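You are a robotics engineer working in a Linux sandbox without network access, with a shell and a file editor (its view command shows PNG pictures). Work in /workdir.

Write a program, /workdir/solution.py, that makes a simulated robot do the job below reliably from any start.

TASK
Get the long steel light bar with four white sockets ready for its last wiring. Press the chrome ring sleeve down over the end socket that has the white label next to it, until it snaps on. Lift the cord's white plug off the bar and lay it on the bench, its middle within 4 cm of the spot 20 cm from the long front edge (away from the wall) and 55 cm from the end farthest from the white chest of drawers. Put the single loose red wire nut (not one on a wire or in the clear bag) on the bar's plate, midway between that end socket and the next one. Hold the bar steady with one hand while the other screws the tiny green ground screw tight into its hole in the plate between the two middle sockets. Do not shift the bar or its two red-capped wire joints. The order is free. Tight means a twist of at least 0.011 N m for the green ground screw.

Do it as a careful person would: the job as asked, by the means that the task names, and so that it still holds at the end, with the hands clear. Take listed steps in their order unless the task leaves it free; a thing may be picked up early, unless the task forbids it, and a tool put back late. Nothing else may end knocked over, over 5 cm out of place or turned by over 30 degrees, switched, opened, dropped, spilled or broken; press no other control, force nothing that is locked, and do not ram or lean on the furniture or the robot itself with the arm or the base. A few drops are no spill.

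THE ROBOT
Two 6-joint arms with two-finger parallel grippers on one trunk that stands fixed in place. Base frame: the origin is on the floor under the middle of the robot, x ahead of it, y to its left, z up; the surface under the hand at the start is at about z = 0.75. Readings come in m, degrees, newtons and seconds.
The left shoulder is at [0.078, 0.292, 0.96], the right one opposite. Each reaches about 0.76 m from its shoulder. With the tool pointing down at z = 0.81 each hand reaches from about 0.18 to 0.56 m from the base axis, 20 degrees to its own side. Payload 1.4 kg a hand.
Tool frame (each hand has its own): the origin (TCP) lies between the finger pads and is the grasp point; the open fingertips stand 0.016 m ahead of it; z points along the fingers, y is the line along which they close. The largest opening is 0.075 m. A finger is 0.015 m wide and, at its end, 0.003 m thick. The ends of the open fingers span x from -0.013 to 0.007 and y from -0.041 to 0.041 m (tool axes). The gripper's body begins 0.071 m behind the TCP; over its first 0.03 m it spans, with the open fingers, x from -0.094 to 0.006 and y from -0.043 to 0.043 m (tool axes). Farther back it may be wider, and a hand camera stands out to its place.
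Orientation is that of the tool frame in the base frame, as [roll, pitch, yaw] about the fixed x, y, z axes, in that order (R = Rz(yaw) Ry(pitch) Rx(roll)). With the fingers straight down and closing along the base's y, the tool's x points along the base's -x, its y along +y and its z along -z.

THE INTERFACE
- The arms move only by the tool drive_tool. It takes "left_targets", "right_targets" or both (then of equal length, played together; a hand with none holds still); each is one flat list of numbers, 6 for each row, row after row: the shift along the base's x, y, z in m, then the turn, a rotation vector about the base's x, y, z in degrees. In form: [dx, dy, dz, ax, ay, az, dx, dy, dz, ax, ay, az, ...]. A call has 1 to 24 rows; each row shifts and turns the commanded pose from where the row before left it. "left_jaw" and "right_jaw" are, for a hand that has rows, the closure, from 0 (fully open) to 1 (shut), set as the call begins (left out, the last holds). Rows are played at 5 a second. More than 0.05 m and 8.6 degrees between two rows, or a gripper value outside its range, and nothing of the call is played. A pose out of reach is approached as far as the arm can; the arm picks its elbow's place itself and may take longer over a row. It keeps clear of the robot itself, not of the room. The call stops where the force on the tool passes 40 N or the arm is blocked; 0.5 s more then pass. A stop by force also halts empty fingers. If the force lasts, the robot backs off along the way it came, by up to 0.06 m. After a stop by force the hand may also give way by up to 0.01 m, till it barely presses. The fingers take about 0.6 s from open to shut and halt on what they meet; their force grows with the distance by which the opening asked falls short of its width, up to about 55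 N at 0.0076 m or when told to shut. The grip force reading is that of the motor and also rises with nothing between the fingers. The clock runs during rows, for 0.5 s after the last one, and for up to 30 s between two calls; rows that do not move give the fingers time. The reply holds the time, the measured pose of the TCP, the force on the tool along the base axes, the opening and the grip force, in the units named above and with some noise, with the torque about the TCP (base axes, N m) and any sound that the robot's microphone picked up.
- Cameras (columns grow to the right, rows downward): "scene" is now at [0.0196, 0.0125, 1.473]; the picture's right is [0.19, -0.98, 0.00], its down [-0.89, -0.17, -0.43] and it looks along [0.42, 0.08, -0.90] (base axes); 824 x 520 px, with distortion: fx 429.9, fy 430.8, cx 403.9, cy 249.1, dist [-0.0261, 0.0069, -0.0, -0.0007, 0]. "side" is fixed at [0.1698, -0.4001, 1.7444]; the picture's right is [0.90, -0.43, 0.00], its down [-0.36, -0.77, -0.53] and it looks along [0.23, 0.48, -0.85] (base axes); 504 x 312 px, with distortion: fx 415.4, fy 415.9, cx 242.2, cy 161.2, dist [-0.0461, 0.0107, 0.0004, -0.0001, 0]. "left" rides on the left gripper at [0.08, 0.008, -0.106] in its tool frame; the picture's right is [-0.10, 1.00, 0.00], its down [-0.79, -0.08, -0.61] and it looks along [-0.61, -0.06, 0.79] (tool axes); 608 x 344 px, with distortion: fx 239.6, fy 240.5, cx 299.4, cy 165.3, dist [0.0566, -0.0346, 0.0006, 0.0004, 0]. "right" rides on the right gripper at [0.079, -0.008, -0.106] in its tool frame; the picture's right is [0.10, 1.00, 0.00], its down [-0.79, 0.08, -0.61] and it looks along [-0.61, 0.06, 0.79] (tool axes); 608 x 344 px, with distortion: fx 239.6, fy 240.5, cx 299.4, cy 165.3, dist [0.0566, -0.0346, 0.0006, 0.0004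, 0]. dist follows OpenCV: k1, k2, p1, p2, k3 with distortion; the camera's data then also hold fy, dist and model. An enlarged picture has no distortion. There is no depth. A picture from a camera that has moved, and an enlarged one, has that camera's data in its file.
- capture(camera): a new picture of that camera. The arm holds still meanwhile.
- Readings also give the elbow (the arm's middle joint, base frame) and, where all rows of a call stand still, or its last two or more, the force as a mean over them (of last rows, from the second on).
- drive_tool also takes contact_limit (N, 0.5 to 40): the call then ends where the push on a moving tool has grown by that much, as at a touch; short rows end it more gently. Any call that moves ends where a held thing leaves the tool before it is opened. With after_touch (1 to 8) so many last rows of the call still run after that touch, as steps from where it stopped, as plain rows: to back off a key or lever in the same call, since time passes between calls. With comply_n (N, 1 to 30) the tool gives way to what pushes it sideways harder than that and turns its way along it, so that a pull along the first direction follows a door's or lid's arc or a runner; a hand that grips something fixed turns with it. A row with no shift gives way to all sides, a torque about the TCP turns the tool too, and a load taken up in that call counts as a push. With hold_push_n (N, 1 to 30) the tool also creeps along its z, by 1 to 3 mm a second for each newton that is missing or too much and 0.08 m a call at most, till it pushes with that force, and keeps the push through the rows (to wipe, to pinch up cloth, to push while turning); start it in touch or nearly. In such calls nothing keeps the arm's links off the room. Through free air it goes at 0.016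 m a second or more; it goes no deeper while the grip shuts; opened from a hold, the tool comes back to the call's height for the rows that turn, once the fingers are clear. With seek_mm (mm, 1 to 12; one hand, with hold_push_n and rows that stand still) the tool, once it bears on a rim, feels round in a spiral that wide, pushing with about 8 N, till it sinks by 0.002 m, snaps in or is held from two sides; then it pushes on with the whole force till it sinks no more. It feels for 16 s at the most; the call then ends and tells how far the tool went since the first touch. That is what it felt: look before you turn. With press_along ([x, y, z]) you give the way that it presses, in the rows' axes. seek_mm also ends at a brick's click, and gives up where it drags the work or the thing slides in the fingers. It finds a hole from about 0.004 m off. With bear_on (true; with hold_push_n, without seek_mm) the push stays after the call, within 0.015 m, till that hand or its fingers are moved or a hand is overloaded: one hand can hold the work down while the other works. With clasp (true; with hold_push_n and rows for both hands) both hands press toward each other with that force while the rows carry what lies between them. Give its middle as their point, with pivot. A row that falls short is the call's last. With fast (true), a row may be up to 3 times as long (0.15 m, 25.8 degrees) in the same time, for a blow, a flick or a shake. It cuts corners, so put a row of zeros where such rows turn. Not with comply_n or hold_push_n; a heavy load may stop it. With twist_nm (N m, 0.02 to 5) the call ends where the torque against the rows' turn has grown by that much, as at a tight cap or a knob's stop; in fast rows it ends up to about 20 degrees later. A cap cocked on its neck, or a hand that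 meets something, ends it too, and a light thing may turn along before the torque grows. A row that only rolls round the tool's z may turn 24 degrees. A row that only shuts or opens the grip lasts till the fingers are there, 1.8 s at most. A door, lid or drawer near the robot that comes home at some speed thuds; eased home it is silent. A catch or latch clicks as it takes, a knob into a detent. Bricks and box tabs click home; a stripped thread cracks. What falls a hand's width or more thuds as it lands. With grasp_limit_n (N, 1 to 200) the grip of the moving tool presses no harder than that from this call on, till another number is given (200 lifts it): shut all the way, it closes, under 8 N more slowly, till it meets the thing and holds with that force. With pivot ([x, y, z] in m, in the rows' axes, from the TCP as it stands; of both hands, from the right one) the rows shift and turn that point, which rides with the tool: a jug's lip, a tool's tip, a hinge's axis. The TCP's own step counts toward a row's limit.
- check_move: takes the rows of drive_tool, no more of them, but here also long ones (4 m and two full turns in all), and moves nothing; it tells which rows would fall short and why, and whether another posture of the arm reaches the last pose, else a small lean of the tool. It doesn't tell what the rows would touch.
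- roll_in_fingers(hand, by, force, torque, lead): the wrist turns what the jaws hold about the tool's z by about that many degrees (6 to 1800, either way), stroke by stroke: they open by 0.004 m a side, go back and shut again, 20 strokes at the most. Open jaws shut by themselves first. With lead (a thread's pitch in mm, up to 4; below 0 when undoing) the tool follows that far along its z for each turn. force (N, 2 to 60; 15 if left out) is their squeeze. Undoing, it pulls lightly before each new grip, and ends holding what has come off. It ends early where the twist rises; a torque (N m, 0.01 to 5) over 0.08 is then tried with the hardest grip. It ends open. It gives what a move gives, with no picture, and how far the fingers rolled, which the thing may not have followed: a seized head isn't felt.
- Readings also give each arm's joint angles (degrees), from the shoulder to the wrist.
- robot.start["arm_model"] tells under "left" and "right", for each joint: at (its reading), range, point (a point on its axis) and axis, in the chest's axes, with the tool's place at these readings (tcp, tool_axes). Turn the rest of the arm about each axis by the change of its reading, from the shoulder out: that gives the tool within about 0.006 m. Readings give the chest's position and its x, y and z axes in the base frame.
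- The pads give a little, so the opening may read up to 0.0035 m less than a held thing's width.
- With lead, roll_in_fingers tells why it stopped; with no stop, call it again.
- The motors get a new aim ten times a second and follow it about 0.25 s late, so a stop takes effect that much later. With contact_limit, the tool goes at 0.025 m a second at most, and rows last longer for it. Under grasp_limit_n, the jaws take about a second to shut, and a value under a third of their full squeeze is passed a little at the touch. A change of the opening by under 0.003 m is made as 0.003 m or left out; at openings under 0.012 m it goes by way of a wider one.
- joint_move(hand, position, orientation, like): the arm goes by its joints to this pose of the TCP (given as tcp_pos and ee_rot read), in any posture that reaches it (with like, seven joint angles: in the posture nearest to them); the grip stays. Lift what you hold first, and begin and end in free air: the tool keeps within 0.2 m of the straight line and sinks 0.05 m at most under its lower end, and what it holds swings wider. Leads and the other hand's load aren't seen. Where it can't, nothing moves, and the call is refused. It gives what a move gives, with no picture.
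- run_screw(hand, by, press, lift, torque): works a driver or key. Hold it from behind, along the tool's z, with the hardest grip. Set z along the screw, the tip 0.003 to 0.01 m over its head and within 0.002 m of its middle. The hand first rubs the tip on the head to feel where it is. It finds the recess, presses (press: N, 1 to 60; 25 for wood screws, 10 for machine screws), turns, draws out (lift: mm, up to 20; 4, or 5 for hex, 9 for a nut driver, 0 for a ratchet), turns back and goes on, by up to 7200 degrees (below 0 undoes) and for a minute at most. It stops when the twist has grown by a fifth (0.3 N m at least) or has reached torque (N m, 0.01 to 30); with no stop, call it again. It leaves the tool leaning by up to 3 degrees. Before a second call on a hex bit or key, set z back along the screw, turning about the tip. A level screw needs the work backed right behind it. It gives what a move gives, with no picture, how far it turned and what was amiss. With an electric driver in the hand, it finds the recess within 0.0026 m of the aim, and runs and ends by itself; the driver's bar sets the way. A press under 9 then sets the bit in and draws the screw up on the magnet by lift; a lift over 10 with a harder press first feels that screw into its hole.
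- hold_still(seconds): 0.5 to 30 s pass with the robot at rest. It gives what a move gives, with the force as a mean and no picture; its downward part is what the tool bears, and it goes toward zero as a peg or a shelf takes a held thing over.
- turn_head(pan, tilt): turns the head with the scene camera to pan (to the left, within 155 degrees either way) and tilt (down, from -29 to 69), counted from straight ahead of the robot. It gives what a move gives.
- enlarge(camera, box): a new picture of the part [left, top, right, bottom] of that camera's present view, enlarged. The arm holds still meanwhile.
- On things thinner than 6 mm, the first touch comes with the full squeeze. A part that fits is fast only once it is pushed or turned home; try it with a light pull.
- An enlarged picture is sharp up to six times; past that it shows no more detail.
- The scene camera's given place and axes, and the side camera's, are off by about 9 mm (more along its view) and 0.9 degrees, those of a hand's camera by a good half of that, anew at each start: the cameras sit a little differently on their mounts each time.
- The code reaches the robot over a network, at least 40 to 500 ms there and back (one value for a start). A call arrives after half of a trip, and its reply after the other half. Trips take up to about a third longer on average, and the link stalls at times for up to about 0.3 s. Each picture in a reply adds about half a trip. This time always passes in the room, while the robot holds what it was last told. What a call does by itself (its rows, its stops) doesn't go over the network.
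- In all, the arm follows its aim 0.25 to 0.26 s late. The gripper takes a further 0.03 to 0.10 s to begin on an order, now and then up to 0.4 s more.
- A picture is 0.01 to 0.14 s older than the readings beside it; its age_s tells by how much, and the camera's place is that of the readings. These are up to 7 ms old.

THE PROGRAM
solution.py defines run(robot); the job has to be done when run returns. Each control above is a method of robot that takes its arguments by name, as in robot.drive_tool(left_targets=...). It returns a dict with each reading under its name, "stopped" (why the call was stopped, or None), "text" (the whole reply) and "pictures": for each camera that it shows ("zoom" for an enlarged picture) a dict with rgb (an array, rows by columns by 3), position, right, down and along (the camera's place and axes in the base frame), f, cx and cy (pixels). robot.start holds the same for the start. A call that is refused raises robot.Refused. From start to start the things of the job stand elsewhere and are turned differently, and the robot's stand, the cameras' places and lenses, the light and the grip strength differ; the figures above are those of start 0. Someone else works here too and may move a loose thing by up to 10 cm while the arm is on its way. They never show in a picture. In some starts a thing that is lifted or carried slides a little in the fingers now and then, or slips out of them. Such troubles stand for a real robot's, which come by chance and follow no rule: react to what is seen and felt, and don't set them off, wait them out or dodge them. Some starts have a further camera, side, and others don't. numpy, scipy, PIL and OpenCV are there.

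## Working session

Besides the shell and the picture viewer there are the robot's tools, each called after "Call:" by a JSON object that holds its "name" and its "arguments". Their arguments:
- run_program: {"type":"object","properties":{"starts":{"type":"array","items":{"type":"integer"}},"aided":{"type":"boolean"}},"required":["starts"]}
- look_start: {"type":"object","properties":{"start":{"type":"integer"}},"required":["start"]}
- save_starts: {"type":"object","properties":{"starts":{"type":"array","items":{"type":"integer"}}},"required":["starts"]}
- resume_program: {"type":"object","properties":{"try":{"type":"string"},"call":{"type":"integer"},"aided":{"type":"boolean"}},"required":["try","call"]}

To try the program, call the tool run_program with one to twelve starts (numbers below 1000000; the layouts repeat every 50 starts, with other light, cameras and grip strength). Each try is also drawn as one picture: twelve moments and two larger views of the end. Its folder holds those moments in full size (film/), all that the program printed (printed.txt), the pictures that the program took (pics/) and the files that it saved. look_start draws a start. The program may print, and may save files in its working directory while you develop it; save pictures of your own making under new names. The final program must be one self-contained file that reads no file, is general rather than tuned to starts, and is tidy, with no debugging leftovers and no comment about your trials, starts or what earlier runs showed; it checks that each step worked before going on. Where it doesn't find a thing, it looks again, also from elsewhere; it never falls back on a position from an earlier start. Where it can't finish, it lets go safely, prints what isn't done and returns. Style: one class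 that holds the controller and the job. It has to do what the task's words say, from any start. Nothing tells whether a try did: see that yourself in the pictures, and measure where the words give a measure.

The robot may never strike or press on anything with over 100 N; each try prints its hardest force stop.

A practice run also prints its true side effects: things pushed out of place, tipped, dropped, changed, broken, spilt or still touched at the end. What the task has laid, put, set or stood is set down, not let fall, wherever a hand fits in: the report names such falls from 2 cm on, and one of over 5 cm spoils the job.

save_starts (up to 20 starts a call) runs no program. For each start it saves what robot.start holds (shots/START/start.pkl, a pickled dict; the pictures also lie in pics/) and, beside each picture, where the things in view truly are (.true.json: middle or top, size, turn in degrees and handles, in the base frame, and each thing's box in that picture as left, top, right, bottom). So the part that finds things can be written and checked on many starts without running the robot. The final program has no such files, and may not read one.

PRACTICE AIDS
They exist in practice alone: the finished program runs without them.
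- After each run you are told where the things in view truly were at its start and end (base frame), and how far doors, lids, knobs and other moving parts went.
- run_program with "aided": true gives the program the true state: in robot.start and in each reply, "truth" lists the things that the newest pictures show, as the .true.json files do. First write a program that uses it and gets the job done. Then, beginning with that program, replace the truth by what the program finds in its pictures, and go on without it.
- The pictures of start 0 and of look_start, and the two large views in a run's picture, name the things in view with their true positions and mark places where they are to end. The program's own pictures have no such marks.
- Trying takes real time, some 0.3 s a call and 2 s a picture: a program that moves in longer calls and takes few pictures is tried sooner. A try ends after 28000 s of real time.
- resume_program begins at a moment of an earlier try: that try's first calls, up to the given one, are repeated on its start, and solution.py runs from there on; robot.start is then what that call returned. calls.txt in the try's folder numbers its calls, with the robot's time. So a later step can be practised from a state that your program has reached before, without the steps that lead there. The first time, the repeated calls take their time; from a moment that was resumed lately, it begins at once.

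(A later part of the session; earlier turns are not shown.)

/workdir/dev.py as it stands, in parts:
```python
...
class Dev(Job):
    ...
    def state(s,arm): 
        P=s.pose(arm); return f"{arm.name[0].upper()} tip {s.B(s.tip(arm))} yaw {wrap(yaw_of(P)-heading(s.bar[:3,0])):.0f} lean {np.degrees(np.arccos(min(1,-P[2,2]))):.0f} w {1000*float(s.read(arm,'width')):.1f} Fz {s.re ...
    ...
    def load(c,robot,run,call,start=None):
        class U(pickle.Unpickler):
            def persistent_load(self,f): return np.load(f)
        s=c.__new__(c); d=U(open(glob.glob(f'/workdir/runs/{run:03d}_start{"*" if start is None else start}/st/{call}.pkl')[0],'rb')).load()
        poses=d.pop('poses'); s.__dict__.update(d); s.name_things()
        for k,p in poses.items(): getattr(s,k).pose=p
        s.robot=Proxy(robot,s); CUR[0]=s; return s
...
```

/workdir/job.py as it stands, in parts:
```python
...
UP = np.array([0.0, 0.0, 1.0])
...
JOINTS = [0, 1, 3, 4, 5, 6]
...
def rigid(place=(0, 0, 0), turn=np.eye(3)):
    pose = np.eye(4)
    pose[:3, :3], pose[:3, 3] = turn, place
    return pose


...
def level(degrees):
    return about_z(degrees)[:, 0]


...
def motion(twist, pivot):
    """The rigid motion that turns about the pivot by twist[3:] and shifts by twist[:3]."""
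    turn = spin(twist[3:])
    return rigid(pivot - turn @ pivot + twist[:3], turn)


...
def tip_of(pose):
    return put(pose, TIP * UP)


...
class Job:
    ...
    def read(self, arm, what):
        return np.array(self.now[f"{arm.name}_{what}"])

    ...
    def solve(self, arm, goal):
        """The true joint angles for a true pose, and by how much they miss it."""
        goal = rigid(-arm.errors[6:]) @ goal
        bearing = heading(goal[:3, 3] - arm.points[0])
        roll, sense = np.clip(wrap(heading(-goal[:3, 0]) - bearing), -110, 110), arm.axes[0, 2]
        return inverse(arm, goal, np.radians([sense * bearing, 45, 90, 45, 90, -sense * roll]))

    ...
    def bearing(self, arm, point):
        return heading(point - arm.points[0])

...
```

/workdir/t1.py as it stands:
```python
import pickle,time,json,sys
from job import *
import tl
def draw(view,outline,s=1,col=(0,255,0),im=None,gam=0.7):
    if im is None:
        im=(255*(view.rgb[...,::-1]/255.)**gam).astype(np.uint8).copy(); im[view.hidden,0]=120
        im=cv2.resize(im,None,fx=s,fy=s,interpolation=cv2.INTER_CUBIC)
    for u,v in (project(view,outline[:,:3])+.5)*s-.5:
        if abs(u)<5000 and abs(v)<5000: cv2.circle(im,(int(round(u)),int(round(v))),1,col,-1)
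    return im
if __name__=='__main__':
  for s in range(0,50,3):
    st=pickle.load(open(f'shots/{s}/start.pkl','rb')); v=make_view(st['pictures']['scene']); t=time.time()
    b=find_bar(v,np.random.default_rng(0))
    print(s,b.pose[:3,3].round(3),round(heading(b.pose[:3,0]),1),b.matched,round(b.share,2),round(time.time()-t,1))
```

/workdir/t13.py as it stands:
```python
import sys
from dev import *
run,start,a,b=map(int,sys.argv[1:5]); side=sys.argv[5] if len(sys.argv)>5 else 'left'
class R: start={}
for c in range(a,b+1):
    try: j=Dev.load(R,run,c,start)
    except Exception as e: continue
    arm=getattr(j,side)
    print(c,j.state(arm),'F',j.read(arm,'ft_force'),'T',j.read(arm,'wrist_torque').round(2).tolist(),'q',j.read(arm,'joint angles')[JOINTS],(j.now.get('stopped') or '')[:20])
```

```bash
cd /workdir
python t15.py 43 7 12 13 25 9 2>&1 | cut -c1-1500; tail -12 runs/043_start10/log.txt | cut -c1-220
```

```text
7 bar 5:[0.0, 0.0, 0.0] 108:[0.0, 1.0, 0.0] 204:[1.0, 1.0, 0.0] 235:[1.0, 2.0, 0.0] 255:[2.0, 2.0, 0.0] 256:[1.0, 2.0, 0.0] 270:[2.0, 2.0, 0.0] 326:[2.0, 3.0, 0.0] 340:[2.0, 3.0, 1.0] 357:[2.0, 3.0, 0.0] 359:[2.0, 3.0, 1.0] 386:[2.0, 3.0, 0.0] 427:[1.0, 3.0, 0.0] 454:[1.0, 3.0, 1.0] 486:[1.0, 3.0, 0.0] 525:[1.0, 3.0, 1.0] 571:[0.0, 3.0, 1.0] 585:[1.0, 3.0, 1.0] 642:[1.0, 3.0, 0.0] 670:[2.0, 3.0, 0.0] 697:[1.0, 3.0, 0.0]
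  lamp [(101, 65, 997, 4), (102, 68, 994, 4), (103, 68, 994, 4), (104, 66, 987, 4), (105, 69, 980, 4), (150, 75, 984, 4), (107, 70, 976, 4), (108, 70, 976, 4), (106, 71, 976, 4), (109, 70, 972, 4), (110, 69, 968, 4), (132, 67, 964, 4), (133, 67, 964, 4), (129, 67, 963, 4)]
12 bar 5:[0.0, 0.0, 0.0] 108:[-1.0, 0.0, 0.0] 111:[0.0, 0.0, 0.0] 125:[0.0, 1.0, 0.0] 213:[0.0, 2.0, 0.0] 244:[1.0, 2.0, 0.0] 316:[1.0, 3.0, 0.0] 324:[1.0, 2.0, 0.0] 338:[1.0, 3.0, 0.0] 360:[1.0, 2.0, 0.0] 367:[1.0, 3.0, 0.0] 397:[2.0, 3.0, 0.0] 430:[2.0, 4.0, 0.0] 431:[2.0, 3.0, 0.0] 435:[3.0, 3.0, 0.0] 441:[2.0, 3.0, 0.0] 442:[3.0, 3.0, 0.0] 443:[3.0, 4.0, 0.0] 457:[2.0, 3.0, 1.0] 461:[3.0, 3.0, 0.0] 471:[2.0, 4.0, 1.0] 558:[3.0, 4.0, 1.0] 568:[3.0, 5.0, 1.0] 575:[3.0, 4.0, 1.0] 580:[3.0, 5.0, 1.0] 601:[4.0, 5.0, 1.0] 625:[5.0, 5.0, 1.0] 671:[5.0, 5.0, 0.0] 684:[6.0, 5.0, 0.0] 699:[6.0, 6.0, 0.0] 704:[6.0, 5.0, 0.0] 709:[6.0, 6.0, 0.0] 778:[6.0, 7.0, 0.0] 789:[8.0, 8.0, 2.0] 801:[7.0, 8.0, 1.0] 802:[6.0, 8.0, 1.0] 825:[5.0, 8.0, 0.0] 845:[5.0, 8.0, 1.0] 889:[5.0, 9.0, 1.0] 902:[6.0, 9.0, 1.0] 909:[5.0, 9.0, 1.0] 984:[3.0, 10.0, 1.0] 1019:[3.0, 9.0, 1.0] 1069:[4.0, 9.0, 1.0] 1150:[3.0, 9.0, 1.0] 1221:[3.0, 8.0, 1.0]
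  lamp [(111, 65, 998, 4), (112, 67, 993, 4), (113, 67, 993, 4), (114, 65, 986, 4), (115, 65, 981, 4), (116, 66, 977, 4), (117, 66, 977, 4), (118, 66, 977, 4), (166, 76, 983, 4), (119, 66, 970, 4), (120, 66, 968, 4), (121, 66, 966, 4), (122, 66, 966, 4), (141, 65, 965, 4)]
13 bar 5:[0.0, 0.0, 0.0] 95:[-1.0, 0.0, 0.0] 116:[-1.0, 1.0, 0.0] 152:[0.0, 1.0, 0.0] 163:[-1.0, 1.0, 0.0] 196:[0.0, 1.0, 0.0] 201:[0.0, 2.0, 0.0] 208:[-1.0, 2.0, 0.0] 210:[0.0, 2.0, 0.0] 254:[0.0, 3.0, 0.0] 284:[1.0, 3.0, 0.0] 315:[1.0, 4.0, 0.0] 352:[2.0, 4.0, 0.0] 375:[3.0, 6.0, 2.0] 388:[2.0, 6.0, 1.0]
  lamp [(98, 64, 999, 4), (99, 65, 997, 4), (100, 65, 997, 4), (101, 64, 987, 4), (102, 66, 982, 4), (128, 74, 988, 4), (106, 64, 974, 4), (107, 64, 974, 4), (103, 66, 975, 4), (105, 65, 974, 4), (104, 65, 973, 4), (108, 65, 973, 4), (97, 105, 1060, 4), (109, 67, 968, 4)]
25 bar 5:[0.0, 0.0, 0.0] 110:[-1.0, 0.0, 0.0] 119:[-1.0, 1.0, 0.0] 128:[0.0, 1.0, 0.0] 201:[0.0, 2.0, 0.0] 205:[0.0, 2.0, 1.0] 215:[0.0, 2.0, 0.0] 266:[0.0, 2.0, 1.0] 281:[0.0, 3.0, 1.0] 300:[1.0, 2.0, 1.0] 313:[1.0, 3.0, 1.0] 370:[1.0, 4.0, 1.0] 395:[2.0, 4.0, 1.0] 424:[2.0, 5.0, 1.0] 457:[3.0, 5.0, 1.0] 485:[3.0, 6.0, 1.0] 509:[5.0, 7.0, 2.0] 524:[4.0, 7.0, 2.0] 525:[4.0, 7.0, 1.0] 566:[4.0, 7.0, 2.0] 579:[4.0, 8.0, 2.0] 580:[3.0, 8.0, 2.0] 584:[4.0, 8.0, 2.0] 593:[9.0, 13.0, 5.0] 604:[8.0, 13.0, 5.0] 605:[7.0, 13.0, 5.0] 606:[6.0, 12.0, 4.0] 607:[4.0, 12.0, 4.0] 759:[5.0, 12.0, 4.0] 765:[7.0, 12.0, 4.0] 772:[6.0, 11.0, 4.0] 773:[4.0, 11.0, 3.0] 774:[1.0, 9.0, 2.0] 775:[-1.0, 8.0, 1.0] 779:[-2.0, 8.0, 1.0]
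  lamp [(241, 61, 1000, 4), (242, 60, 998, 4), (243, 60, 998, 4), (113, 68, 997, 4), (114, 71, 997, 4), (115, 71, 997, 4), (244, 62, 985, 4), (116, 67, 985, 4), (245, 63, 979, 4), (117, 66, 981, 4), (118, 65, 980, 4), (247, 63, 978, 4), (248, 63, 978, 4), (212, 87, 1008, 4)]
9 bar 4:[0.0, 0.0, 0.0] 123:[-1.0, 0.0, 0.0] 142:[-1.0, 1.0, 0.0] 179:[0.0, 2.0, 0.0] 206:[-1.0, 2.0, 0.0] 233:[0.0, 3.0, 1.0] 265:[0.0, 3.0, 0.0] 281:[0.0, 3.0, 1.0]
  lamp [(269, 51, 1000, 4), (270, 51, 1000, 4), (268, 51, 999, 4), (209, 52, 996, 4), (210, 52, 996, 4), (211, 52, 996, 4), (246, 67, 1013, 4), (247, 67, 1013, 4), (248, 67, 1013, 4), (249, 67, 1013, 4), (250, 67, 1013, 4), (232, 67, 1012, 4), (233, 67, 1012, 4), (234, 67, 1012, 4)]
< lay_plug @71-101 False 67s
> lay_plug @101 
> seek @101 plug
< rise @101-104 None L tip [-154.1 -188.3    7.6] yaw -8 lean 0 w 42.3 Fz -1.4 
< withdraw @101-104 RAISED Failed("the left hand can't reach [0.3 0.2 0.8]")
< seek @101-104 RAISED Failed("the left hand can't reach [0.3 0.2 0.8]")
< lay_plug @101-104 RAISED Failed("the left hand can't reach [0.3 0.2 0.8]")
> let_go @104 left
< release @104-105 None L tip [-153.8 -188.3    7.6] yaw -8 lean 0 w 56.4 Fz -1.8 
< rise @105-107 None L tip [-155.1 -190.2   14.7] yaw -8 lean 1 w 56.4 Fz -1.6 
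< withdraw @105-107 RAISED Failed("the left hand can't reach [0.3 0.2 0.8]")
< let_go @104-107 RAISED Failed("the left hand can't reach [0.3 0.2 0.8]")
```

```bash
cd /workdir && cat > t20.py <<'EOF'
from dev import *
class R: start={}
for run,start,c in((43,10,100),(43,8,100),(43,11,85)):
    j=Dev.load(R,run,c,start); arm=j.left
    print(start,j.state(arm),j.read(arm,'joint angles')[JOINTS],np.degrees(arm.errors[:6]))
    print(np.degrees(arm.limits).T)
    for h in (0,.03,.06):
      for lean in (0,5,10,20):
        pose=rigid(h*UP)@j.pose(arm)
        axis=np.cross(level(j.bearing(arm,tip_of(pose))),UP)
        g=motion(np.r_[0,0,0,np.radians(lean)*axis],tip_of(pose))@pose
        a,m=j.solve(arm,g); print(h,lean,np.degrees(a),round(m*1000,2))
EOF
python t20.py
```

```text
10 L tip [-151.3 -181.9    4.7] yaw -8 lean 1 w 22.4 Fz 9.1 [ 20.2  16.4 140.8  18.4  89.7 -66.8] [ 0.2  0.6 -0.1  2.7  0.6 -4.4]
[[-148.  -88.    2.  -88.    2. -118.]
 [ 173.  118.  175.   88.  178.  118.]]
0 0 [ 20.4  16.9 140.8  21.   90.3 -71.2] 0.0
0 5 [ 21.   13.5 146.1  14.2  91.2 -70.6] 0.0
0 10 [ 21.7  10.6 151.4   6.9  92.1 -70.1] 0.0
0 20 [ 23.4   6.8 161.7  -9.3  94.4 -69. ] 0.0
0.03 0 [ 20.4  10.8 138.7  29.2  90.3 -71.2] 0.0
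0.03 5 [ 21.    6.8 143.9  23.1  91.2 -70.6] 0.0
0.03 10 [ 21.7   3.  149.1  16.8  92.1 -70.1] 0.0
0.03 20 [ 23.4  -3.3 159.4   3.1  94.4 -69. ] 0.0
0.06 0 [ 20.4   5.6 135.8  37.3  90.3 -71.2] 0.0
0.06 5 [ 21.    1.1 140.9  31.8  91.2 -70.6] 0.0
0.06 10 [ 21.7  -3.2 145.9  26.2  92.1 -70.1] 0.0
0.06 20 [ 23.4 -11.3 155.9  14.6  94.4 -69. ] 0.0
8 L tip [-182.9 -222.1   10.9] yaw -5 lean 6 w 42.5 Fz -1.7 [ 15.   14.6 143.7  13.3  89.8 -76. ] [-0.2  0.7  0.3  1.3  0.7  1.9]
[[-148.  -88.    2.  -88.    2. -118.]
 [ 173.  118.  175.   88.  178.  118.]]
0 0 [ 14.6  15.3 143.9  14.6  90.5 -74.1] 0.0
0 5 [ 15.1  12.4 149.3   7.2  91.1 -73.8] 0.0
0 10 [ 15.6  10.1 154.6  -0.8  91.8 -73.4] 0.0
0 20 [ 16.7   8.6 164.8 -19.3  93.5 -72.8] 0.0
0.03 0 [ 14.6   8.8 141.8  23.2  90.5 -74.1] 0.0
0.03 5 [ 15.1   5.1 147.1  16.6  91.1 -73.8] 0.0
0.03 10 [ 15.6   1.8 152.4   9.7  91.8 -73.4] 0.0
0.03 20 [ 16.7  -3.  162.8  -5.7  93.5 -72.8] 0.0
0.06 0 [ 14.6   3.3 138.9  31.7  90.5 -74.1] 0.0
0.06 5 [ 15.1  -1.  144.   25.8  91.1 -73.8] 0.0
0.06 10 [ 15.6  -5.  149.2  19.8  91.8 -73.4] 0.0
0.06 20 [ 16.7 -12.3 159.4   6.9  93.5 -72.8] 0.0
11 L tip [-88.6 -99.1  40.8] yaw 17 lean 5 w 22.2 Fz -0.8 [ 24.7  31.  106.4  38.2  93.8 -46.7] [ 0.8  0.1  0.2  0.3 -0.4  4.1]
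[[-148.  -88.    2.  -88.    2. -118.]
 [ 173.  118.  175.   88.  178.  118.]]
0 0 [ 25.4  31.  106.7  38.4  93.4 -42.5] 0.0
0 5 [ 25.6  27.  113.2  31.   93.8 -42.4] 0.0
0 10 [ 25.9  23.4 119.4  23.4  94.3 -42.2] 0.0
0 20 [ 26.4  17.3 131.3   7.6  95.3 -42. ] 0.0
0.03 0 [ 25.4  27.7 104.1  44.3  93.4 -42.5] 0.0
0.03 5 [ 25.6  23.4 110.5  37.2  93.8 -42.4] 0.0
0.03 10 [ 25.9  19.5 116.8  30.   94.3 -42.2] 0.0
0.03 20 [ 26.4  12.6 128.8  14.9  95.3 -42. ] 0.0
0.06 0 [ 25.4  24.9 100.8  50.5  93.4 -42.5] 0.0
0.06 5 [ 25.6  20.5 107.2  43.5  93.8 -42.4] 0.0
0.06 10 [ 25.9  16.2 113.4  36.6  94.3 -42.2] 0.0
0.06 20 [ 26.4   8.6 125.4  22.2  95.3 -42. ] 0.0
```

```bash
cd /workdir && grep -v -E '^  (locate|fit|speck|nuts|cord)|^< (nudge|release|rise|measure_screw|lower)' runs/043_start25/log.txt | sed -n '/drive_screw @94/,$p' | cut -c1-230 | sed -e 's/ truth.*//' | awk 'NR<=60'
```

```text
> drive_screw @94 
> calibrate @94 right
< calibrate @94-97 None R tip [ 51.2 -26.1 118.8] yaw 99 lean 27 w 75.0 Fz 1.2 
> seek @97 ground screw
< seek @97-98 None L tip [-386.6 -203.1  198.2] yaw 114 lean 1 w 42.3 Fz -1.7 at [-142.8   76.9    6. ]
> hold_bar @98 
< settle @103-106 True R tip [185.  -52.7  13.2] yaw -0 lean 0 w 16.3 Fz 0.6 miss [-0.5 -0.1  0.7]
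< settle @107-109 True R tip [184.9 -52.6   5.2] yaw -0 lean 0 w 16.3 Fz 1.2 miss [-0.5  0.1  0.7]
< grip @109-110 None R tip [184.6 -51.9   4.1] yaw -0 lean 0 w 2.0 Fz 1.2 
< hold_bar @98-111 None L tip [-386.8 -202.5  198.9] yaw 114 lean 1 w 42.3 Fz -1.1 
> start_screw @111 
> pick_screw @111 
> close_in @111 ground screw
< settle @115-120 True L tip [-142.6   86.4   23.4] yaw 76 lean 26 w 15.3 Fz 1.5 miss [ 0.4  0.  -2.1]
< settle @122-123 True L tip [-144.    83.4   16.5] yaw 76 lean 26 w 15.3 Fz 0.3 miss [0.6 0.7 2.1]
< close_in @111-123 None L tip [-144.    83.4   16.5] yaw 76 lean 26 w 15.3 Fz 0.3 at [-144.3   78.9    6. ]
< grip @137-138 None L tip [-144.1   80.5    5.6] yaw 76 lean 26 w 7.2 Fz 0.3 
< screw_in_hand @138-139  L tip [-144.1   80.5    5.6] yaw 76 lean 26 w 7.2 Fz 0.3  held [ 2.2 -0.1 12.6] pitch -26
< grip @193-194 None L tip [-144.2   81.     7.2] yaw 76 lean 26 w 6.4 Fz 0.8 
< screw_in_hand @194-195 RAISED Slipped("the screw isn't upright in the fingers")
< pick_screw @111-195 RAISED Slipped("the screw isn't upright in the fingers")
< start_screw @111-195 RAISED Slipped("the screw isn't upright in the fingers")
< drive_screw @94-195 RAISED Slipped("the screw isn't upright in the fingers")
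> let_go @195 left
< withdraw @196-200 None L tip [-144.5   80.2   57.6] yaw 76 lean 30 w 20.4 Fz -1.1 
< let_go @195-200 None L tip [-144.5   80.2   57.6] yaw 76 lean 30 w 20.4 Fz -1.1 
> let_go @200 right
< withdraw @201-217 None R tip [185.2 -57.2  60.8] yaw 0 lean 5 w 15.9 Fz -0.9 
< let_go @200-217 None R tip [185.2 -57.2  60.8] yaw 0 lean 5 w 15.9 Fz -0.9 
> drive_screw @217 
> seek @222 ground screw
< seek @222-223 None L tip [-388.1 -204.3  203.6] yaw 113 lean 0 w 20.4 Fz 0.8 at [-140.8   80.9    6. ]
> hold_bar @223 
< settle @229-234 True R tip [184.8 -52.3  12. ] yaw -0 lean 0 w 15.9 Fz 0.6 miss [-0.1  0.2 -0.5]
< settle @235-237 True R tip [184.6 -53.1   5.7] yaw -0 lean 0 w 15.9 Fz 0.6 miss [-0.9  0.3  1.2]
< grip @237-238 None R tip [184.2 -51.2   5. ] yaw -0 lean 0 w 2.0 Fz 1.3 
< hold_bar @223-239 None L tip [-388.  -205.4  203.7] yaw 113 lean 0 w 20.4 Fz 0.4 
> start_screw @239 
> pick_screw @239 
> close_in @239 ground screw
< settle @243-246 True L tip [-139.9   85.9   26.2] yaw 76 lean 25 w 16.4 Fz 1.6 miss [ 0.1 -1.   0.8]
< settle @248-251 True L tip [-141.1   86.1   15.1] yaw 75 lean 26 w 16.4 Fz 1.2 miss [-0.3 -0.1  0.7]
< close_in @239-251 None L tip [-141.1   86.1   15.1] yaw 75 lean 26 w 16.4 Fz 1.2 at [-142.1   82.7    6. ]
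< grip @263-264 None L tip [-142.5   85.2    5.6] yaw 75 lean 26 w 6.4 Fz 1.7 
< screw_in_hand @264-265  L tip [-142.5   85.2    5.6] yaw 75 lean 26 w 6.4 Fz 1.7  held [ 3.1 -0.1 13.2] pitch -26
< pick_screw @239-265  L tip [-142.5   85.2    5.6] yaw 75 lean 26 w 6.4 Fz 1.7 ([-145, 81, 3], -69.0, 2) held [ 3.1 -0.1 13.2] pitch -26
< withdraw @265-271 None L tip [-143.5   83.6   30. ] yaw 75 lean 26 w 6.4 Fz -0.5 
< screw_in_hand @275-276  L tip [-25.9  -9.8  23.2] yaw 120 lean 25 w 6.4 Fz -1.6  held [ 3.1 -0.1 13.2] pitch -26
< settle @276-279 True L tip [-24.3  -8.6  15.3] yaw 120 lean 25 w 6.4 Fz -0.3 miss [ 0.7 -1.2  0.1]
> set_on_hole @279 
< set_on_hole @279-315 None L tip [-25.7 -10.    7.1] yaw 120 lean 25 w 6.4 Fz 3.4 plate_error 0.8 point [-23.6 -13.4   2.3]
< turn_screw @315-316 None L tip [-21.5  -9.2   7. ] yaw 58 lean 25 w 6.4 Fz 4.0 ([-26, -11, 5], -85.0, 3)
> thread_holds @316 
< thread_holds @316-323 True L tip [-21.6  -9.9   8.1] yaw 58 lean 25 w 6.4 Fz 0.4 ([-26, -12, 5], -86.0, 3)
< start_screw @239-323 None L tip [-21.6  -9.9   8.1] yaw 58 lean 25 w 6.4 Fz 0.4 
> tighten_screw @323 
< turn_screw @326-327 None L tip [-25.8  -8.2  25.2] yaw 120 lean 25 w 16.4 Fz 0.7 ([-26, -12, 5], -86.0, 0)
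< grip @338-339 None L tip [-24.2 -11.2   6.6] yaw 120 lean 26 w 7.0 Fz 3.0 
< turn_screw @339-340 None L tip [-21.2  -9.8   6.4] yaw 58 lean 26 w 7.0 Fz 2.2 ([-26, -11, 5], -144.0, 1)
< turn_screw @343-344 None L tip [-24.6 -11.8  15.9] yaw 120 lean 26 w 15.9 Fz 1.4 ([-26, -11, 5], -144.0, 0)
```

```bash
cd /workdir && for c in 105 108 109 110 111 112 115 120 130 150 180 200 250 300 350 400 450 500 550 600 650 700 750 780; do python t13.py 43 12 $c $c right; done 2>&1 | cut -c1-200; sed -n 105,113p runs/043_start12/calls.txt | cut -c1-250
```

```text
105 R tip [184.9 -51.6  13.2] yaw -0 lean 0 w 16.0 Fz 2.2 F [-0.2 -0.3  2.2] T [0.04, 0.06, 0.02] q [ 18.6  46.2  86.6  44.8  89.7 104.8] 
108 R tip [184.8 -52.3   5.4] yaw -0 lean 0 w 1.8 Fz 2.3 F [-1.2 -1.2  2.3] T [0.08, -0.02, 0.08] q [ 18.7  47.1  87.   43.7  89.9 104.8] 
109 R tip [184.8 -52.3   3. ] yaw -0 lean 0 w 1.8 Fz 13.6 F [-7.3 -3.2 13.6] T [-0.16, 0.0, -0.1] q [ 18.5  47.5  86.9  43.5  89.5 104.5] 
110 R tip [184.8 -52.4   2.6] yaw -0 lean 1 w 1.8 Fz 16.4 F [-7.4 -3.8 16.4] T [-0.21, 0.16, -0.03] q [ 18.4  47.6  86.8  43.5  89.3 104.5] 
111 R tip [184.8 -52.4   2.6] yaw -0 lean 1 w 1.8 Fz 15.0 F [-7.1 -4.4 15. ] T [-0.17, 0.12, 0.0] q [ 18.4  47.6  86.8  43.5  89.2 104.5] 
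112 R tip [184.8 -52.4   2.6] yaw -0 lean 1 w 1.8 Fz 15.0 F [-7.1 -4.4 15. ] T [-0.17, 0.12, 0.0] q [ 18.4  47.6  86.8  43.5  89.2 104.5] 
115 R tip [184.7 -52.3   2.5] yaw -0 lean 1 w 1.8 Fz 15.4 F [-6.2 -4.2 15.4] T [-0.15, 0.01, -0.06] q [ 18.4  47.7  86.8  43.5  89.2 104.4] 
120 R tip [184.7 -52.2   2.5] yaw -0 lean 1 w 1.8 Fz 15.3 F [-6.2 -3.1 15.3] T [-0.11, 0.04, -0.02] q [ 18.4  47.7  86.7  43.5  89.1 104.4] 
130 R tip [184.7 -51.8   2.2] yaw -0 lean 1 w 1.8 Fz 15.8 F [-5.4 -3.4 15.8] T [-0.23, 0.11, -0.01] q [ 18.4  47.8  86.7  43.5  89.1 104.4] 
150 R tip [184.6 -51.5   2.1] yaw -0 lean 1 w 1.8 Fz 15.5 F [-3.7 -3.1 15.5] T [-0.19, 0.13, 0.01] q [ 18.3  47.8  86.6  43.5  89.  104.3] 
180 R tip [184.4 -51.7   1.8] yaw 0 lean 1 w 1.8 Fz 16.1 F [-5.  -3.3 16.1] T [-0.17, 0.11, 0.02] q [ 18.3  48.   86.5  43.5  88.9 104.2] 
200 R tip [184.5 -51.    1.6] yaw 0 lean 1 w 1.8 Fz 16.6 F [-3.8 -3.6 16.6] T [-0.17, 0.19, 0.01] q [ 18.2  48.1  86.4  43.5  88.9 104.2] 
250 R tip [184.3 -49.8   0.9] yaw 0 lean 1 w 1.8 Fz 15.6 F [-2.4 -3.2 15.6] T [-0.18, 0.16, 0.05] q [ 18.2  48.2  86.3  43.3  88.9 104.1] 
300 R tip [184.2 -49.6   0.5] yaw 0 lean 1 w 1.8 Fz 15.8 F [-2.4 -3.6 15.8] T [-0.19, 0.19, 0.09] q [ 18.2  48.2  86.3  43.1  88.9 104. ] 
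350 R tip [184.2 -48.9  -0.2] yaw 0 lean 1 w 1.8 Fz 15.8 F [-3.4 -4.1 15.8] T [-0.13, 0.12, 0.1] q [ 18.2  48.4  86.2  42.9  88.9 103.9] 
400 R tip [183.8 -48.   -0.5] yaw 0 lean 1 w 1.8 Fz 16.2 F [-2.5 -4.  16.2] T [-0.21, 0.16, 0.15] q [ 18.3  48.4  86.2  42.7  88.9 103.8] 
450 R tip [183.6 -47.1  -0.7] yaw 0 lean 1 w 1.8 Fz 16.0 F [-3.4 -2.  16. ] T [-0.22, 0.14, 0.11] q [ 18.3  48.5  86.1  42.6  88.9 103.8] 
500 R tip [183.3 -46.1  -0.5] yaw 1 lean 1 w 1.8 Fz 16.8 F [-3.1 -3.3 16.8] T [-0.22, 0.2, 0.13] q [ 18.3  48.5  86.   42.4  88.9 103.6] 
550 R tip [183.2 -45.7  -0.6] yaw 1 lean 1 w 1.8 Fz 15.6 F [-2.9 -4.3 15.6] T [-0.2, 0.19, 0.18] q [ 18.3  48.5  86.   42.3  88.9 103.5] 
600 R tip [182.8 -45.2  -0.7] yaw 1 lean 1 w 1.8 Fz 15.5 F [-3.  -2.5 15.5] T [-0.31, 0.17, 0.19] q [ 18.3  48.6  86.   42.1  88.8 103.5] 
650 R tip [182.3 -44.2  -0.6] yaw 1 lean 1 w 1.8 Fz 16.8 F [-2.4 -2.6 16.8] T [-0.29, 0.21, 0.18] q [ 18.3  48.6  86.   41.9  88.7 103.6] 
700 R tip [182.  -43.7  -0.5] yaw 1 lean 2 w 1.8 Fz 16.0 F [-2.1 -2.9 16. ] T [-0.25, 0.22, 0.15] q [ 18.3  48.6  86.   41.8  88.7 103.7] 
750 R tip [181.8 -43.1  -0.5] yaw 0 lean 2 w 1.8 Fz 16.2 F [-2.4 -2.9 16.2] T [-0.28, 0.23, 0.15] q [ 18.2  48.6  86.   41.6  88.6 103.7] 
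780 R tip [181.5 -42.7  -0.6] yaw 0 lean 2 w 1.8 Fz 17.0 F [-1.7 -2.9 17. ] T [-0.27, 0.28, 0.14] q [ 18.2  48.6  86.   41.5  88.5 103.7] 
105 192.9 s capture
106 194.7 s drive_tool
107 196.2 s drive_tool
108 198.8 s drive_tool
109 201.4 s drive_tool
110 204.3 s drive_tool
111 206.5 s drive_tool
112 206.6 s capture
113 207.1 s enlarge
```

```bash
cd /workdir && grep -v -E '^  (locate|fit|speck|nuts|cord)' runs/043_start13/log.txt | awk '/@35[0-9]-/{p=1} p' | cut -c1-330 | awk 'NR<=34'; python t13.py 43 13 372 378 | cut -c1-220
```

```text
< lower @350-359  L tip [-26.1 -10.5   6.9] yaw 120 lean 26 w 15.7 Fz 1.5 miss [-0.1 -0.4 -1.7]
< nudge @359-360 None L tip [-26.1 -10.7   6.7] yaw 120 lean 26 w 16.0 Fz 2.9 
< grip @360-361 None L tip [-26.2 -10.5   6.6] yaw 120 lean 26 w 6.4 Fz 2.2 
  !! call 362 stopped in row 3 (left hand): the torque grew by the amount asked; the commanded pose is now the measured one | left joints allow a turn about the tool's z of: [180.0, -60.0] | stopped in row 3 (left hand): the torque grew by the amount asked; the commanded pose is now the measured one
< turn_screw @361-363 stopped in row 3 (left hand): the torque grew by the amount asked; the commanded pose is now the measured one L tip [-27.6  -9.6   6.7] yaw 116 lean 27 w 6.4 Fz -0.4 ([-27, -11, 3], -27.0, 0)
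  !! call 364 stopped in row 3 (left hand): the torque grew by the amount asked; the commanded pose is now the measured one | left joints allow a turn about the tool's z of: [180.0, -60.0] | stopped in row 3 (left hand): the torque grew by the amount asked; the commanded pose is now the measured one
< turn_screw @363-365 stopped in row 3 (left hand): the torque grew by the amount asked; the commanded pose is now the measured one L tip [-26.9  -9.6   6.7] yaw 111 lean 26 w 6.4 Fz -0.2 ([-27, -11, 3], -30.0, 1)
< release @365-366 None L tip [-26.8  -9.2   6.8] yaw 111 lean 27 w 15.7 Fz 0.1 
< tighten_screw @164-366 None L tip [-26.8  -9.2   6.8] yaw 111 lean 27 w 15.7 Fz 0.1 
< rise @366-369 None L tip [-27.4 -10.1  13.1] yaw 110 lean 26 w 15.7 Fz -2.2 
< measure_screw @369-370  L tip [-27.4 -10.1  13.1] yaw 110 lean 26 w 15.7 Fz -2.2 in tool [ 4.5 -0.7 19.3] pitch -26 roll 0 truth ([-27, -11, 3], -24.0, 0)
< rise @370-373 None L tip [-27.  -10.   21.5] yaw 110 lean 26 w 15.7 Fz -2.4 
< withdraw @370-374 None L tip [-25.7  -6.1  65.4] yaw 112 lean 29 w 15.7 Fz -1.5 
< release @374-375 None R tip [179.6 -47.8   0.6] yaw 1 lean 2 w 15.4 Fz 16.2 
< rise @375-389 None R tip [183.1 -52.6   8. ] yaw 0 lean 1 w 16.0 Fz -2.2 
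< withdraw @375-390 None R tip [182.9 -52.4  64.3] yaw 0 lean 5 w 16.0 Fz -0.2 
< drive_screw @78-390 True 1005s
> press_sleeve @390 
> seek @392 sleeve
< seek @392-396 None R tip [ 487.9 -231.4  199.8] yaw 55 lean 1 w 16.0 Fz -2.8 at [329.9  22.   -1. ] truth [([324, 31, 11], -90.0, 0)]
> close_in @396 sleeve
< settle @401-404 True R tip [330.2  22.1  18.9] yaw 90 lean 12 w 74.9 Fz 0.6 miss [ 0.1 -0.1 -0.1]
< settle @406-417 True R tip [330.4  21.6   5.8] yaw 90 lean 12 w 74.9 Fz -0.1 miss [-0.5 -0.6 -1.2]
< close_in @396-417 None R tip [330.4  21.6   5.8] yaw 90 lean 12 w 74.9 Fz -0.1 at [329.8  22.1  -0.1] truth [([324, 31, 11], -90.0, 0)]
< grip @417-418 None R tip [330.2  22.9   7.5] yaw 90 lean 12 w 48.6 Fz -0.3 
< settle @421-424 True R tip [271.3  12.2  54.8] yaw 104 lean 12 w 48.6 Fz -1.3 miss [1.2 0.1 1.3]
< settle @424-428 True R tip [217.5   1.5  54.3] yaw 104 lean 12 w 48.6 Fz -0.4 miss [ 1.2 -0.1  0.9]
< settle @430-431 True R tip [217.   -0.2  51.9] yaw 104 lean 11 w 48.6 Fz 0.2 miss [-0.4  0.4 -1.8]
  !! call 452 None | right joints allow a turn about the tool's z of: [120.0, -120.0] | heard: snap
< release @454-455 None R tip [218.1   1.9  28.2] yaw 104 lean 12 w 74.6 Fz -0.4 
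< rise @455-457 None R tip [218.    1.7  33.5] yaw 104 lean 12 w 74.6 Fz -0.9 
< withdraw @455-458 None R tip [219.7   0.3  74.3] yaw 104 lean 17 w 74.6 Fz -1.5 
< press_sleeve @390-460 True 97s
> place_nut @460 
372 L tip [-28.  -10.7  17.7] yaw 110 lean 26 w 15.7 Fz -2.5 F [-0.3  0.3 -2.5] T [-0.02, -0.01, 0.01] q [ 29.5  48.1  82.8  34.5 112.4  52.7] 
373 L tip [-27.  -10.   21.5] yaw 110 lean 26 w 15.7 Fz -2.4 F [ 0.7 -0.3 -2.4] T [-0.04, 0.0, 0.02] q [ 29.5  47.8  82.3  35.2 112.4  52.7] 
374 L tip [-25.7  -6.1  65.4] yaw 112 lean 29 w 15.7 Fz -1.5 F [ 3.6 -3.3 -1.5] T [-0.04, 0.05, -0.03] q [ 29.5  40.2  86.2  33.8 112.8  52.7] 
375 L tip [-25.8  -6.2  65.4] yaw 112 lean 29 w 15.7 Fz -0.2 F [ 4.5 -2.6 -0.2] T [-0.05, 0.0, 0.02] q [ 29.5  40.2  86.2  33.8 112.8  52.7] 
376 L tip [-25.8  -6.2  65.4] yaw 112 lean 29 w 15.7 Fz -0.8 F [ 4.5 -2.6 -0.8] T [-0.02, -0.01, -0.01] q [ 29.5  40.2  86.2  33.8 112.8  52.7] 
377 L tip [-25.8  -6.3  65.4] yaw 112 lean 29 w 15.7 Fz -1.0 F [ 4.2 -2.7 -1. ] T [-0.04, 0.04, -0.01] q [ 29.5  40.2  86.3  33.8 112.8  52.7] 
378 L tip [-25.8  -6.3  65.4] yaw 112 lean 29 w 15.7 Fz -1.8 F [ 4.3 -2.4 -1.8] T [-0.03, 0.04, -0.02] q [ 29.5  40.2  86.3  33.8 112.8  52.7] 
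```

```bash
cd /workdir && grep -v -E '^  (locate|fit|speck|nuts|cord)|^< (nudge|release|measure_screw)' runs/043_start25/log.txt | awk '/@50[0-9]-/{p=1} p' | cut -c1-250 | sed -e 's/ truth.*//' | awk '/press_sleeve @608/{exit} 1'; python t13.py 43 25 590 596 | cut -c1-220
```

```text
< rise @500-502 None L tip [-26.7  -6.7  13.6] yaw 109 lean 26 w 15.9 Fz 0.4 
< rise @503-507 None L tip [-27.3  -7.7  21.7] yaw 109 lean 26 w 15.9 Fz -1.9 
< withdraw @503-508 None L tip [-25.9  -5.8  64.8] yaw 111 lean 29 w 15.9 Fz -1.6 
< rise @509-525 RAISED Failed("the right hand doesn't come free")
< withdraw @509-525 RAISED Failed("the right hand doesn't come free")
< drive_screw @217-525 RAISED Failed("the right hand doesn't come free")
> let_go @525 right
< rise @526-529 None R tip [182.6 -53.7  18.4] yaw -0 lean 1 w 29.9 Fz -1.3 
< withdraw @526-530 None R tip [183.2 -52.9  60.9] yaw -0 lean 4 w 29.9 Fz -0.6 
< let_go @525-530 None R tip [183.2 -52.9  60.9] yaw -0 lean 4 w 29.9 Fz -0.6 
> drive_screw @530 
> seek @535 ground screw
< seek @535-536 None L tip [-385.7 -199.9  209.2] yaw 114 lean 1 w 15.9 Fz 0.8 at [-23.6 -12.6   6. ]
> hold_bar @536 
< settle @542-546 True R tip [185.8 -52.   12.3] yaw -1 lean 0 w 15.0 Fz 1.5 miss [ 0.3 -0.8 -0.2]
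< settle @547-552 True R tip [184.6 -52.9   3.8] yaw -0 lean 1 w 15.0 Fz 1.0 miss [-0.8  0.3 -0.7]
< grip @552-553 None R tip [184.4 -51.4   3.9] yaw -0 lean 1 w 1.8 Fz 1.1 
< hold_bar @536-554 None L tip [-385.5 -200.7  209.2] yaw 114 lean 1 w 15.9 Fz 0.3 
< settle @557-560 True L tip [-24.5 -10.   29.6] yaw 120 lean 25 w 15.9 Fz 0.6 miss [-0.7 -0.9  0.1]
< settle @561-564 True L tip [-25.1  -9.2  16.3] yaw 120 lean 25 w 15.9 Fz 1.6 miss [ 0.  -0.2  1.8]
> tighten_screw @564 
< turn_screw @567-568 None L tip [-27.4 -10.7  21.6] yaw 120 lean 25 w 15.9 Fz 0.1 ([-30, -9, 3], -22.0, 0)
< lower @569-577  L tip [-26.  -11.1   6.5] yaw 120 lean 25 w 15.9 Fz 1.7 miss [-1.1  0.6 -0.7]
< grip @578-579 None L tip [-24.8  -9.9   5.7] yaw 120 lean 25 w 6.8 Fz 2.1 
  !! call 580 stopped in row 3 (left hand): the torque grew by the amount asked; the commanded pose is now the measured one | left joints allow a turn about the tool's z of: [170.0, -60.0] | stopped in row 3 (left hand): the torque grew by the amount
< turn_screw @579-581 stopped in row 3 (left hand): the torque grew by the amount asked; the commanded pose is now the measured one L tip [-25.6  -8.9   6.4] yaw 113 lean 26 w 6.8 Fz 0.2 ([-30, -9, 3], -25.0, 1)
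  !! call 582 stopped in row 3 (left hand): the torque grew by the amount asked; the commanded pose is now the measured one | left joints allow a turn about the tool's z of: [160.0, -70.0] | stopped in row 3 (left hand): the torque grew by the amount
< turn_screw @581-583 stopped in row 3 (left hand): the torque grew by the amount asked; the commanded pose is now the measured one L tip [-24.5  -8.    6.6] yaw 102 lean 26 w 7.2 Fz -0.7 ([-30, -9, 3], -26.0, 1)
< tighten_screw @564-584 None L tip [-25.   -8.2   6.6] yaw 101 lean 26 w 16.3 Fz -0.1 
< rise @584-587 None L tip [-25.2  -8.6  11.8] yaw 101 lean 26 w 16.3 Fz -0.7 
< rise @588-591 None L tip [-24.8  -8.2  20.2] yaw 101 lean 25 w 16.3 Fz -2.8 
< withdraw @588-592 None L tip [-24.1  -6.2  65.1] yaw 103 lean 29 w 16.3 Fz -0.6 
< rise @593-606 None R tip [184.  -46.6   6.7] yaw -0 lean 1 w 15.9 Fz -0.7 
< withdraw @593-608 None R tip [183.9 -47.8  60. ] yaw 0 lean 7 w 15.9 Fz -0.8 
< drive_screw @530-608 True 205s
590 L tip [-25.3  -8.9  16.8] yaw 101 lean 25 w 16.3 Fz -1.3 F [-0.5 -0.4 -1.3] T [-0.05, -0.03, 0.0] q [ 25.7  57.   66.   38.5 108.8  40.9] 
591 L tip [-24.8  -8.2  20.2] yaw 101 lean 25 w 16.3 Fz -2.8 F [ 3.6 -1.6 -2.8] T [-0.02, -0.01, 0.04] q [ 25.7  56.8  65.4  39.2 108.8  40.9] 
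592 L tip [-24.1  -6.2  65.1] yaw 103 lean 29 w 16.3 Fz -0.6 F [ 4.7 -3.7 -0.6] T [0.0, 0.04, -0.01] q [ 25.7  48.4  71.8  35.9 109.   40.8] 
593 L tip [-23.9  -6.4  65.1] yaw 103 lean 29 w 16.3 Fz -1.1 F [ 5.6 -2.9 -1.1] T [-0.02, -0.01, 0.01] q [ 25.8  48.4  71.8  35.9 109.   40.8] 
594 L tip [-24.   -6.4  65.1] yaw 103 lean 29 w 16.3 Fz 0.3 F [ 5.7 -2.3  0.3] T [0.03, -0.02, -0.02] q [ 25.8  48.4  71.8  35.9 109.   40.8] 
595 L tip [-24.   -6.4  65.1] yaw 103 lean 29 w 16.3 Fz -0.4 F [ 5.9 -2.3 -0.4] T [-0.01, 0.02, 0.0] q [ 25.8  48.4  71.8  35.9 109.   40.8] 
596 L tip [-24.   -6.5  65.2] yaw 103 lean 29 w 16.3 Fz -1.5 F [ 4.9 -2.7 -1.5] T [-0.03, 0.02, 0.02] q [ 25.8  48.4  71.9  35.9 109.   40.8] 
```

```bash
cd /workdir && grep -v -E '^  (locate|fit|speck|nuts|cord)' runs/043_start9/log.txt | awk '/pick_screw @12/{p=1} p' | cut -c1-240 | sed -e 's/yaw [0-9]* lean//' | awk '/let_go/{exit} 1'
```

```text
> pick_screw @124 
> close_in @124 ground screw
< settle @128-132 True L tip [-143.7   85.3   25.4]  25 w 15.4 Fz 0.4 miss [ 0.5  0.2 -0. ]
< settle @134-136 True L tip [-142.4   82.7   16.1]  26 w 15.4 Fz 0.8 miss [ 0.7 -0.6  1.7]
< close_in @124-136 None L tip [-142.4   82.7   16.1]  26 w 15.4 Fz 0.8 at [-143.8   78.2    6. ] truth [([-143, 78, 3], -90.0, 0)]
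< measure_screw @136-137  L tip [-142.4   82.7   16.1]  26 w 15.4 Fz 0.8 in tool [ 9.4  1.4 22. ] pitch -26 roll -0 truth ([-143, 78, 3], -90.0, 0)
< lower @137-146  L tip [-144.2   80.4    4.9]  25 w 15.4 Fz 1.2 miss [-0.6 -0.  -1.1]
< nudge @146-147 None L tip [-144.6   80.9    5.1]  25 w 15.4 Fz 0.6 
< measure_screw @147-148  L tip [-144.6   80.9    5.1]  25 w 15.4 Fz 0.6 in tool [ 3.3  1.4 12.3] pitch -25 roll -0 truth ([-143, 78, 3], -90.0, 0)
< rise @148-152 None L tip [-144.5   78.7    9.4]  24 w 15.4 Fz -1.9 
< lower @152-169  L tip [-146.4   81.3    6.6]  25 w 15.4 Fz 0.8 miss [0.8 0.4 0.2]
< nudge @169-170 None L tip [-146.4   81.3    6.6]  25 w 15.4 Fz 0.1 
< measure_screw @170-171  L tip [-146.4   81.3    6.6]  25 w 15.4 Fz 0.1 in tool [ 3.9 -0.3 13.3] pitch -26 roll -0 truth ([-143, 78, 3], -90.0, 0)
< grip @171-172 RAISED Slipped("the left hand's grip has missed")
< pick_screw @124-172 RAISED Slipped("the left hand's grip has missed")
< start_screw @124-172 RAISED Slipped("the left hand's grip has missed")
< drive_screw @106-172 RAISED Slipped("the left hand's grip has missed")
```

```bash
cd /workdir && grep -v -E '^  (locate|speck|nuts|cord)' runs/043_start25/log.txt | awk '/close_in @111-/{p=1} p' | cut -c1-240 | sed -e 's/yaw [0-9]* lean//' -e 's/truth//' | awk '/let_go/{exit} 1'
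```

```text
< close_in @111-123 None L tip [-144.    83.4   16.5]  26 w 15.3 Fz 0.3 at [-144.3   78.9    6. ]  [([-143, 78, 3], -90.0, 0)]
  fit#33 screw 69 0.73 [-145.    77.2    7.5] yaw 114 tilt 0
< measure_screw @123-124  L tip [-144.    83.4   16.5]  26 w 15.3 Fz 0.3 in tool [ 9.5 -0.6 21.5] pitch -25 roll 0  ([-143, 78, 3], -90.0, 0)
< lower @124-135  L tip [-143.7   81.3    7. ]  26 w 15.3 Fz 1.3 miss [ 0.4 -0.3  0.1]
< nudge @135-136 None L tip [-143.7   81.2    7. ]  26 w 15.3 Fz 0.7 
  fit#34 screw 66 0.64 [-144.    76.1    7.7] yaw 114 tilt 0
< measure_screw @136-137  L tip [-143.7   81.2    7. ]  26 w 15.3 Fz 0.7 in tool [ 4.3 -0.9 13.3] pitch -25 roll 0  ([-143, 78, 3], -90.0, 0)
< grip @137-138 None L tip [-144.1   80.5    5.6]  26 w 7.2 Fz 0.3 
  fit#35 screw 39 0.66 [-144.8   77.1    7.7] yaw 58 tilt 2
< measure_screw @138-139  L tip [-144.1   80.5    5.6]  26 w 7.2 Fz 0.3 in tool [ 2.2 -0.1 12.6] pitch -25 roll -2  ([-144, 78, 3], -89.0, 0)
< screw_in_hand @138-139  L tip [-144.1   80.5    5.6]  26 w 7.2 Fz 0.3  held [ 2.2 -0.1 12.6] pitch -26
< release @139-140 None L tip [-143.9   80.4    5.5]  26 w 16.3 Fz -0.5 
  fit#36 screw 63 0.67 [-145.    76.3    7.8] yaw 115 tilt 0
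< measure_screw @140-141  L tip [-143.9   80.4    5.5]  26 w 16.3 Fz -0.5 in tool [ 2.8  0.  12.2] pitch -25 roll 0  ([-144, 78, 3], -89.0, 0)
< rise @141-144 None L tip [-144.4   80.2   12.1]  25 w 16.3 Fz -0.5 
< lower @144-151  L tip [-144.3   78.6    6.6]  25 w 16.3 Fz 0.2 miss [-1.7  0.4 -0.5]
< nudge @151-152 None L tip [-144.4   78.5    6.7]  25 w 16.3 Fz -1.5 
  fit#37 screw 62 0.6 [-144.8   76.6    8.2] yaw 115 tilt 0
< measure_screw @152-153  L tip [-144.4   78.5    6.7]  25 w 16.3 Fz -1.5 in tool [ 1.1 -0.1 13.9] pitch -25 roll 0  ([-144, 78, 3], -89.0, 0)
< rise @153-156 None L tip [-145.    75.9   11. ]  24 w 16.3 Fz -1.9 
< lower @156-170  L tip [-144.3   79.4    6.4]  26 w 16.3 Fz -0.1 miss [-0.9  0.4 -1. ]
< nudge @170-171 None L tip [-145.    78.2    4.8]  25 w 16.3 Fz 0.2 
  fit#38 screw 67 0.65 [-145.4   76.3    8. ] yaw 115 tilt 0
< measure_screw @171-172  L tip [-145.    78.2    4.8]  25 w 16.3 Fz 0.2 in tool [ 0.4 -0.  12.3] pitch -25 roll 0  ([-144, 78, 3], -89.0, 0)
< rise @172-176 None L tip [-144.8   76.4   12.2]  25 w 16.3 Fz -2.3 
< lower @176-191  L tip [-144.1   81.1    7.6]  26 w 16.3 Fz 1.1 miss [0.9 0.  0.1]
< nudge @191-192 None L tip [-144.2   80.9    7.2]  26 w 16.3 Fz 0.9 
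  fit#39 screw 66 0.64 [-145.    76.5    7.9] yaw 115 tilt 0
< measure_screw @192-193  L tip [-144.2   80.9    7.2]  26 w 16.3 Fz 0.9 in tool [ 3.7 -0.2 13.4] pitch -26 roll 0  ([-144, 78, 3], -89.0, 0)
< grip @193-194 None L tip [-144.2   81.     7.2]  26 w 6.4 Fz 0.8 
  fit#40 screw 24 0.44 [-145.1   77.7    9.2] yaw 137 tilt 1
< measure_screw @194-195 None L tip [-144.2   81.     7.2]  26 w 6.4 Fz 0.8 
< screw_in_hand @194-195 RAISED Slipped("the screw isn't upright in the fingers")
< pick_screw @111-195 RAISED Slipped("the screw isn't upright in the fingers")
< start_screw @111-195 RAISED Slipped("the screw isn't upright in the fingers")
< drive_screw @94-195 RAISED Slipped("the screw isn't upright in the fingers")
```

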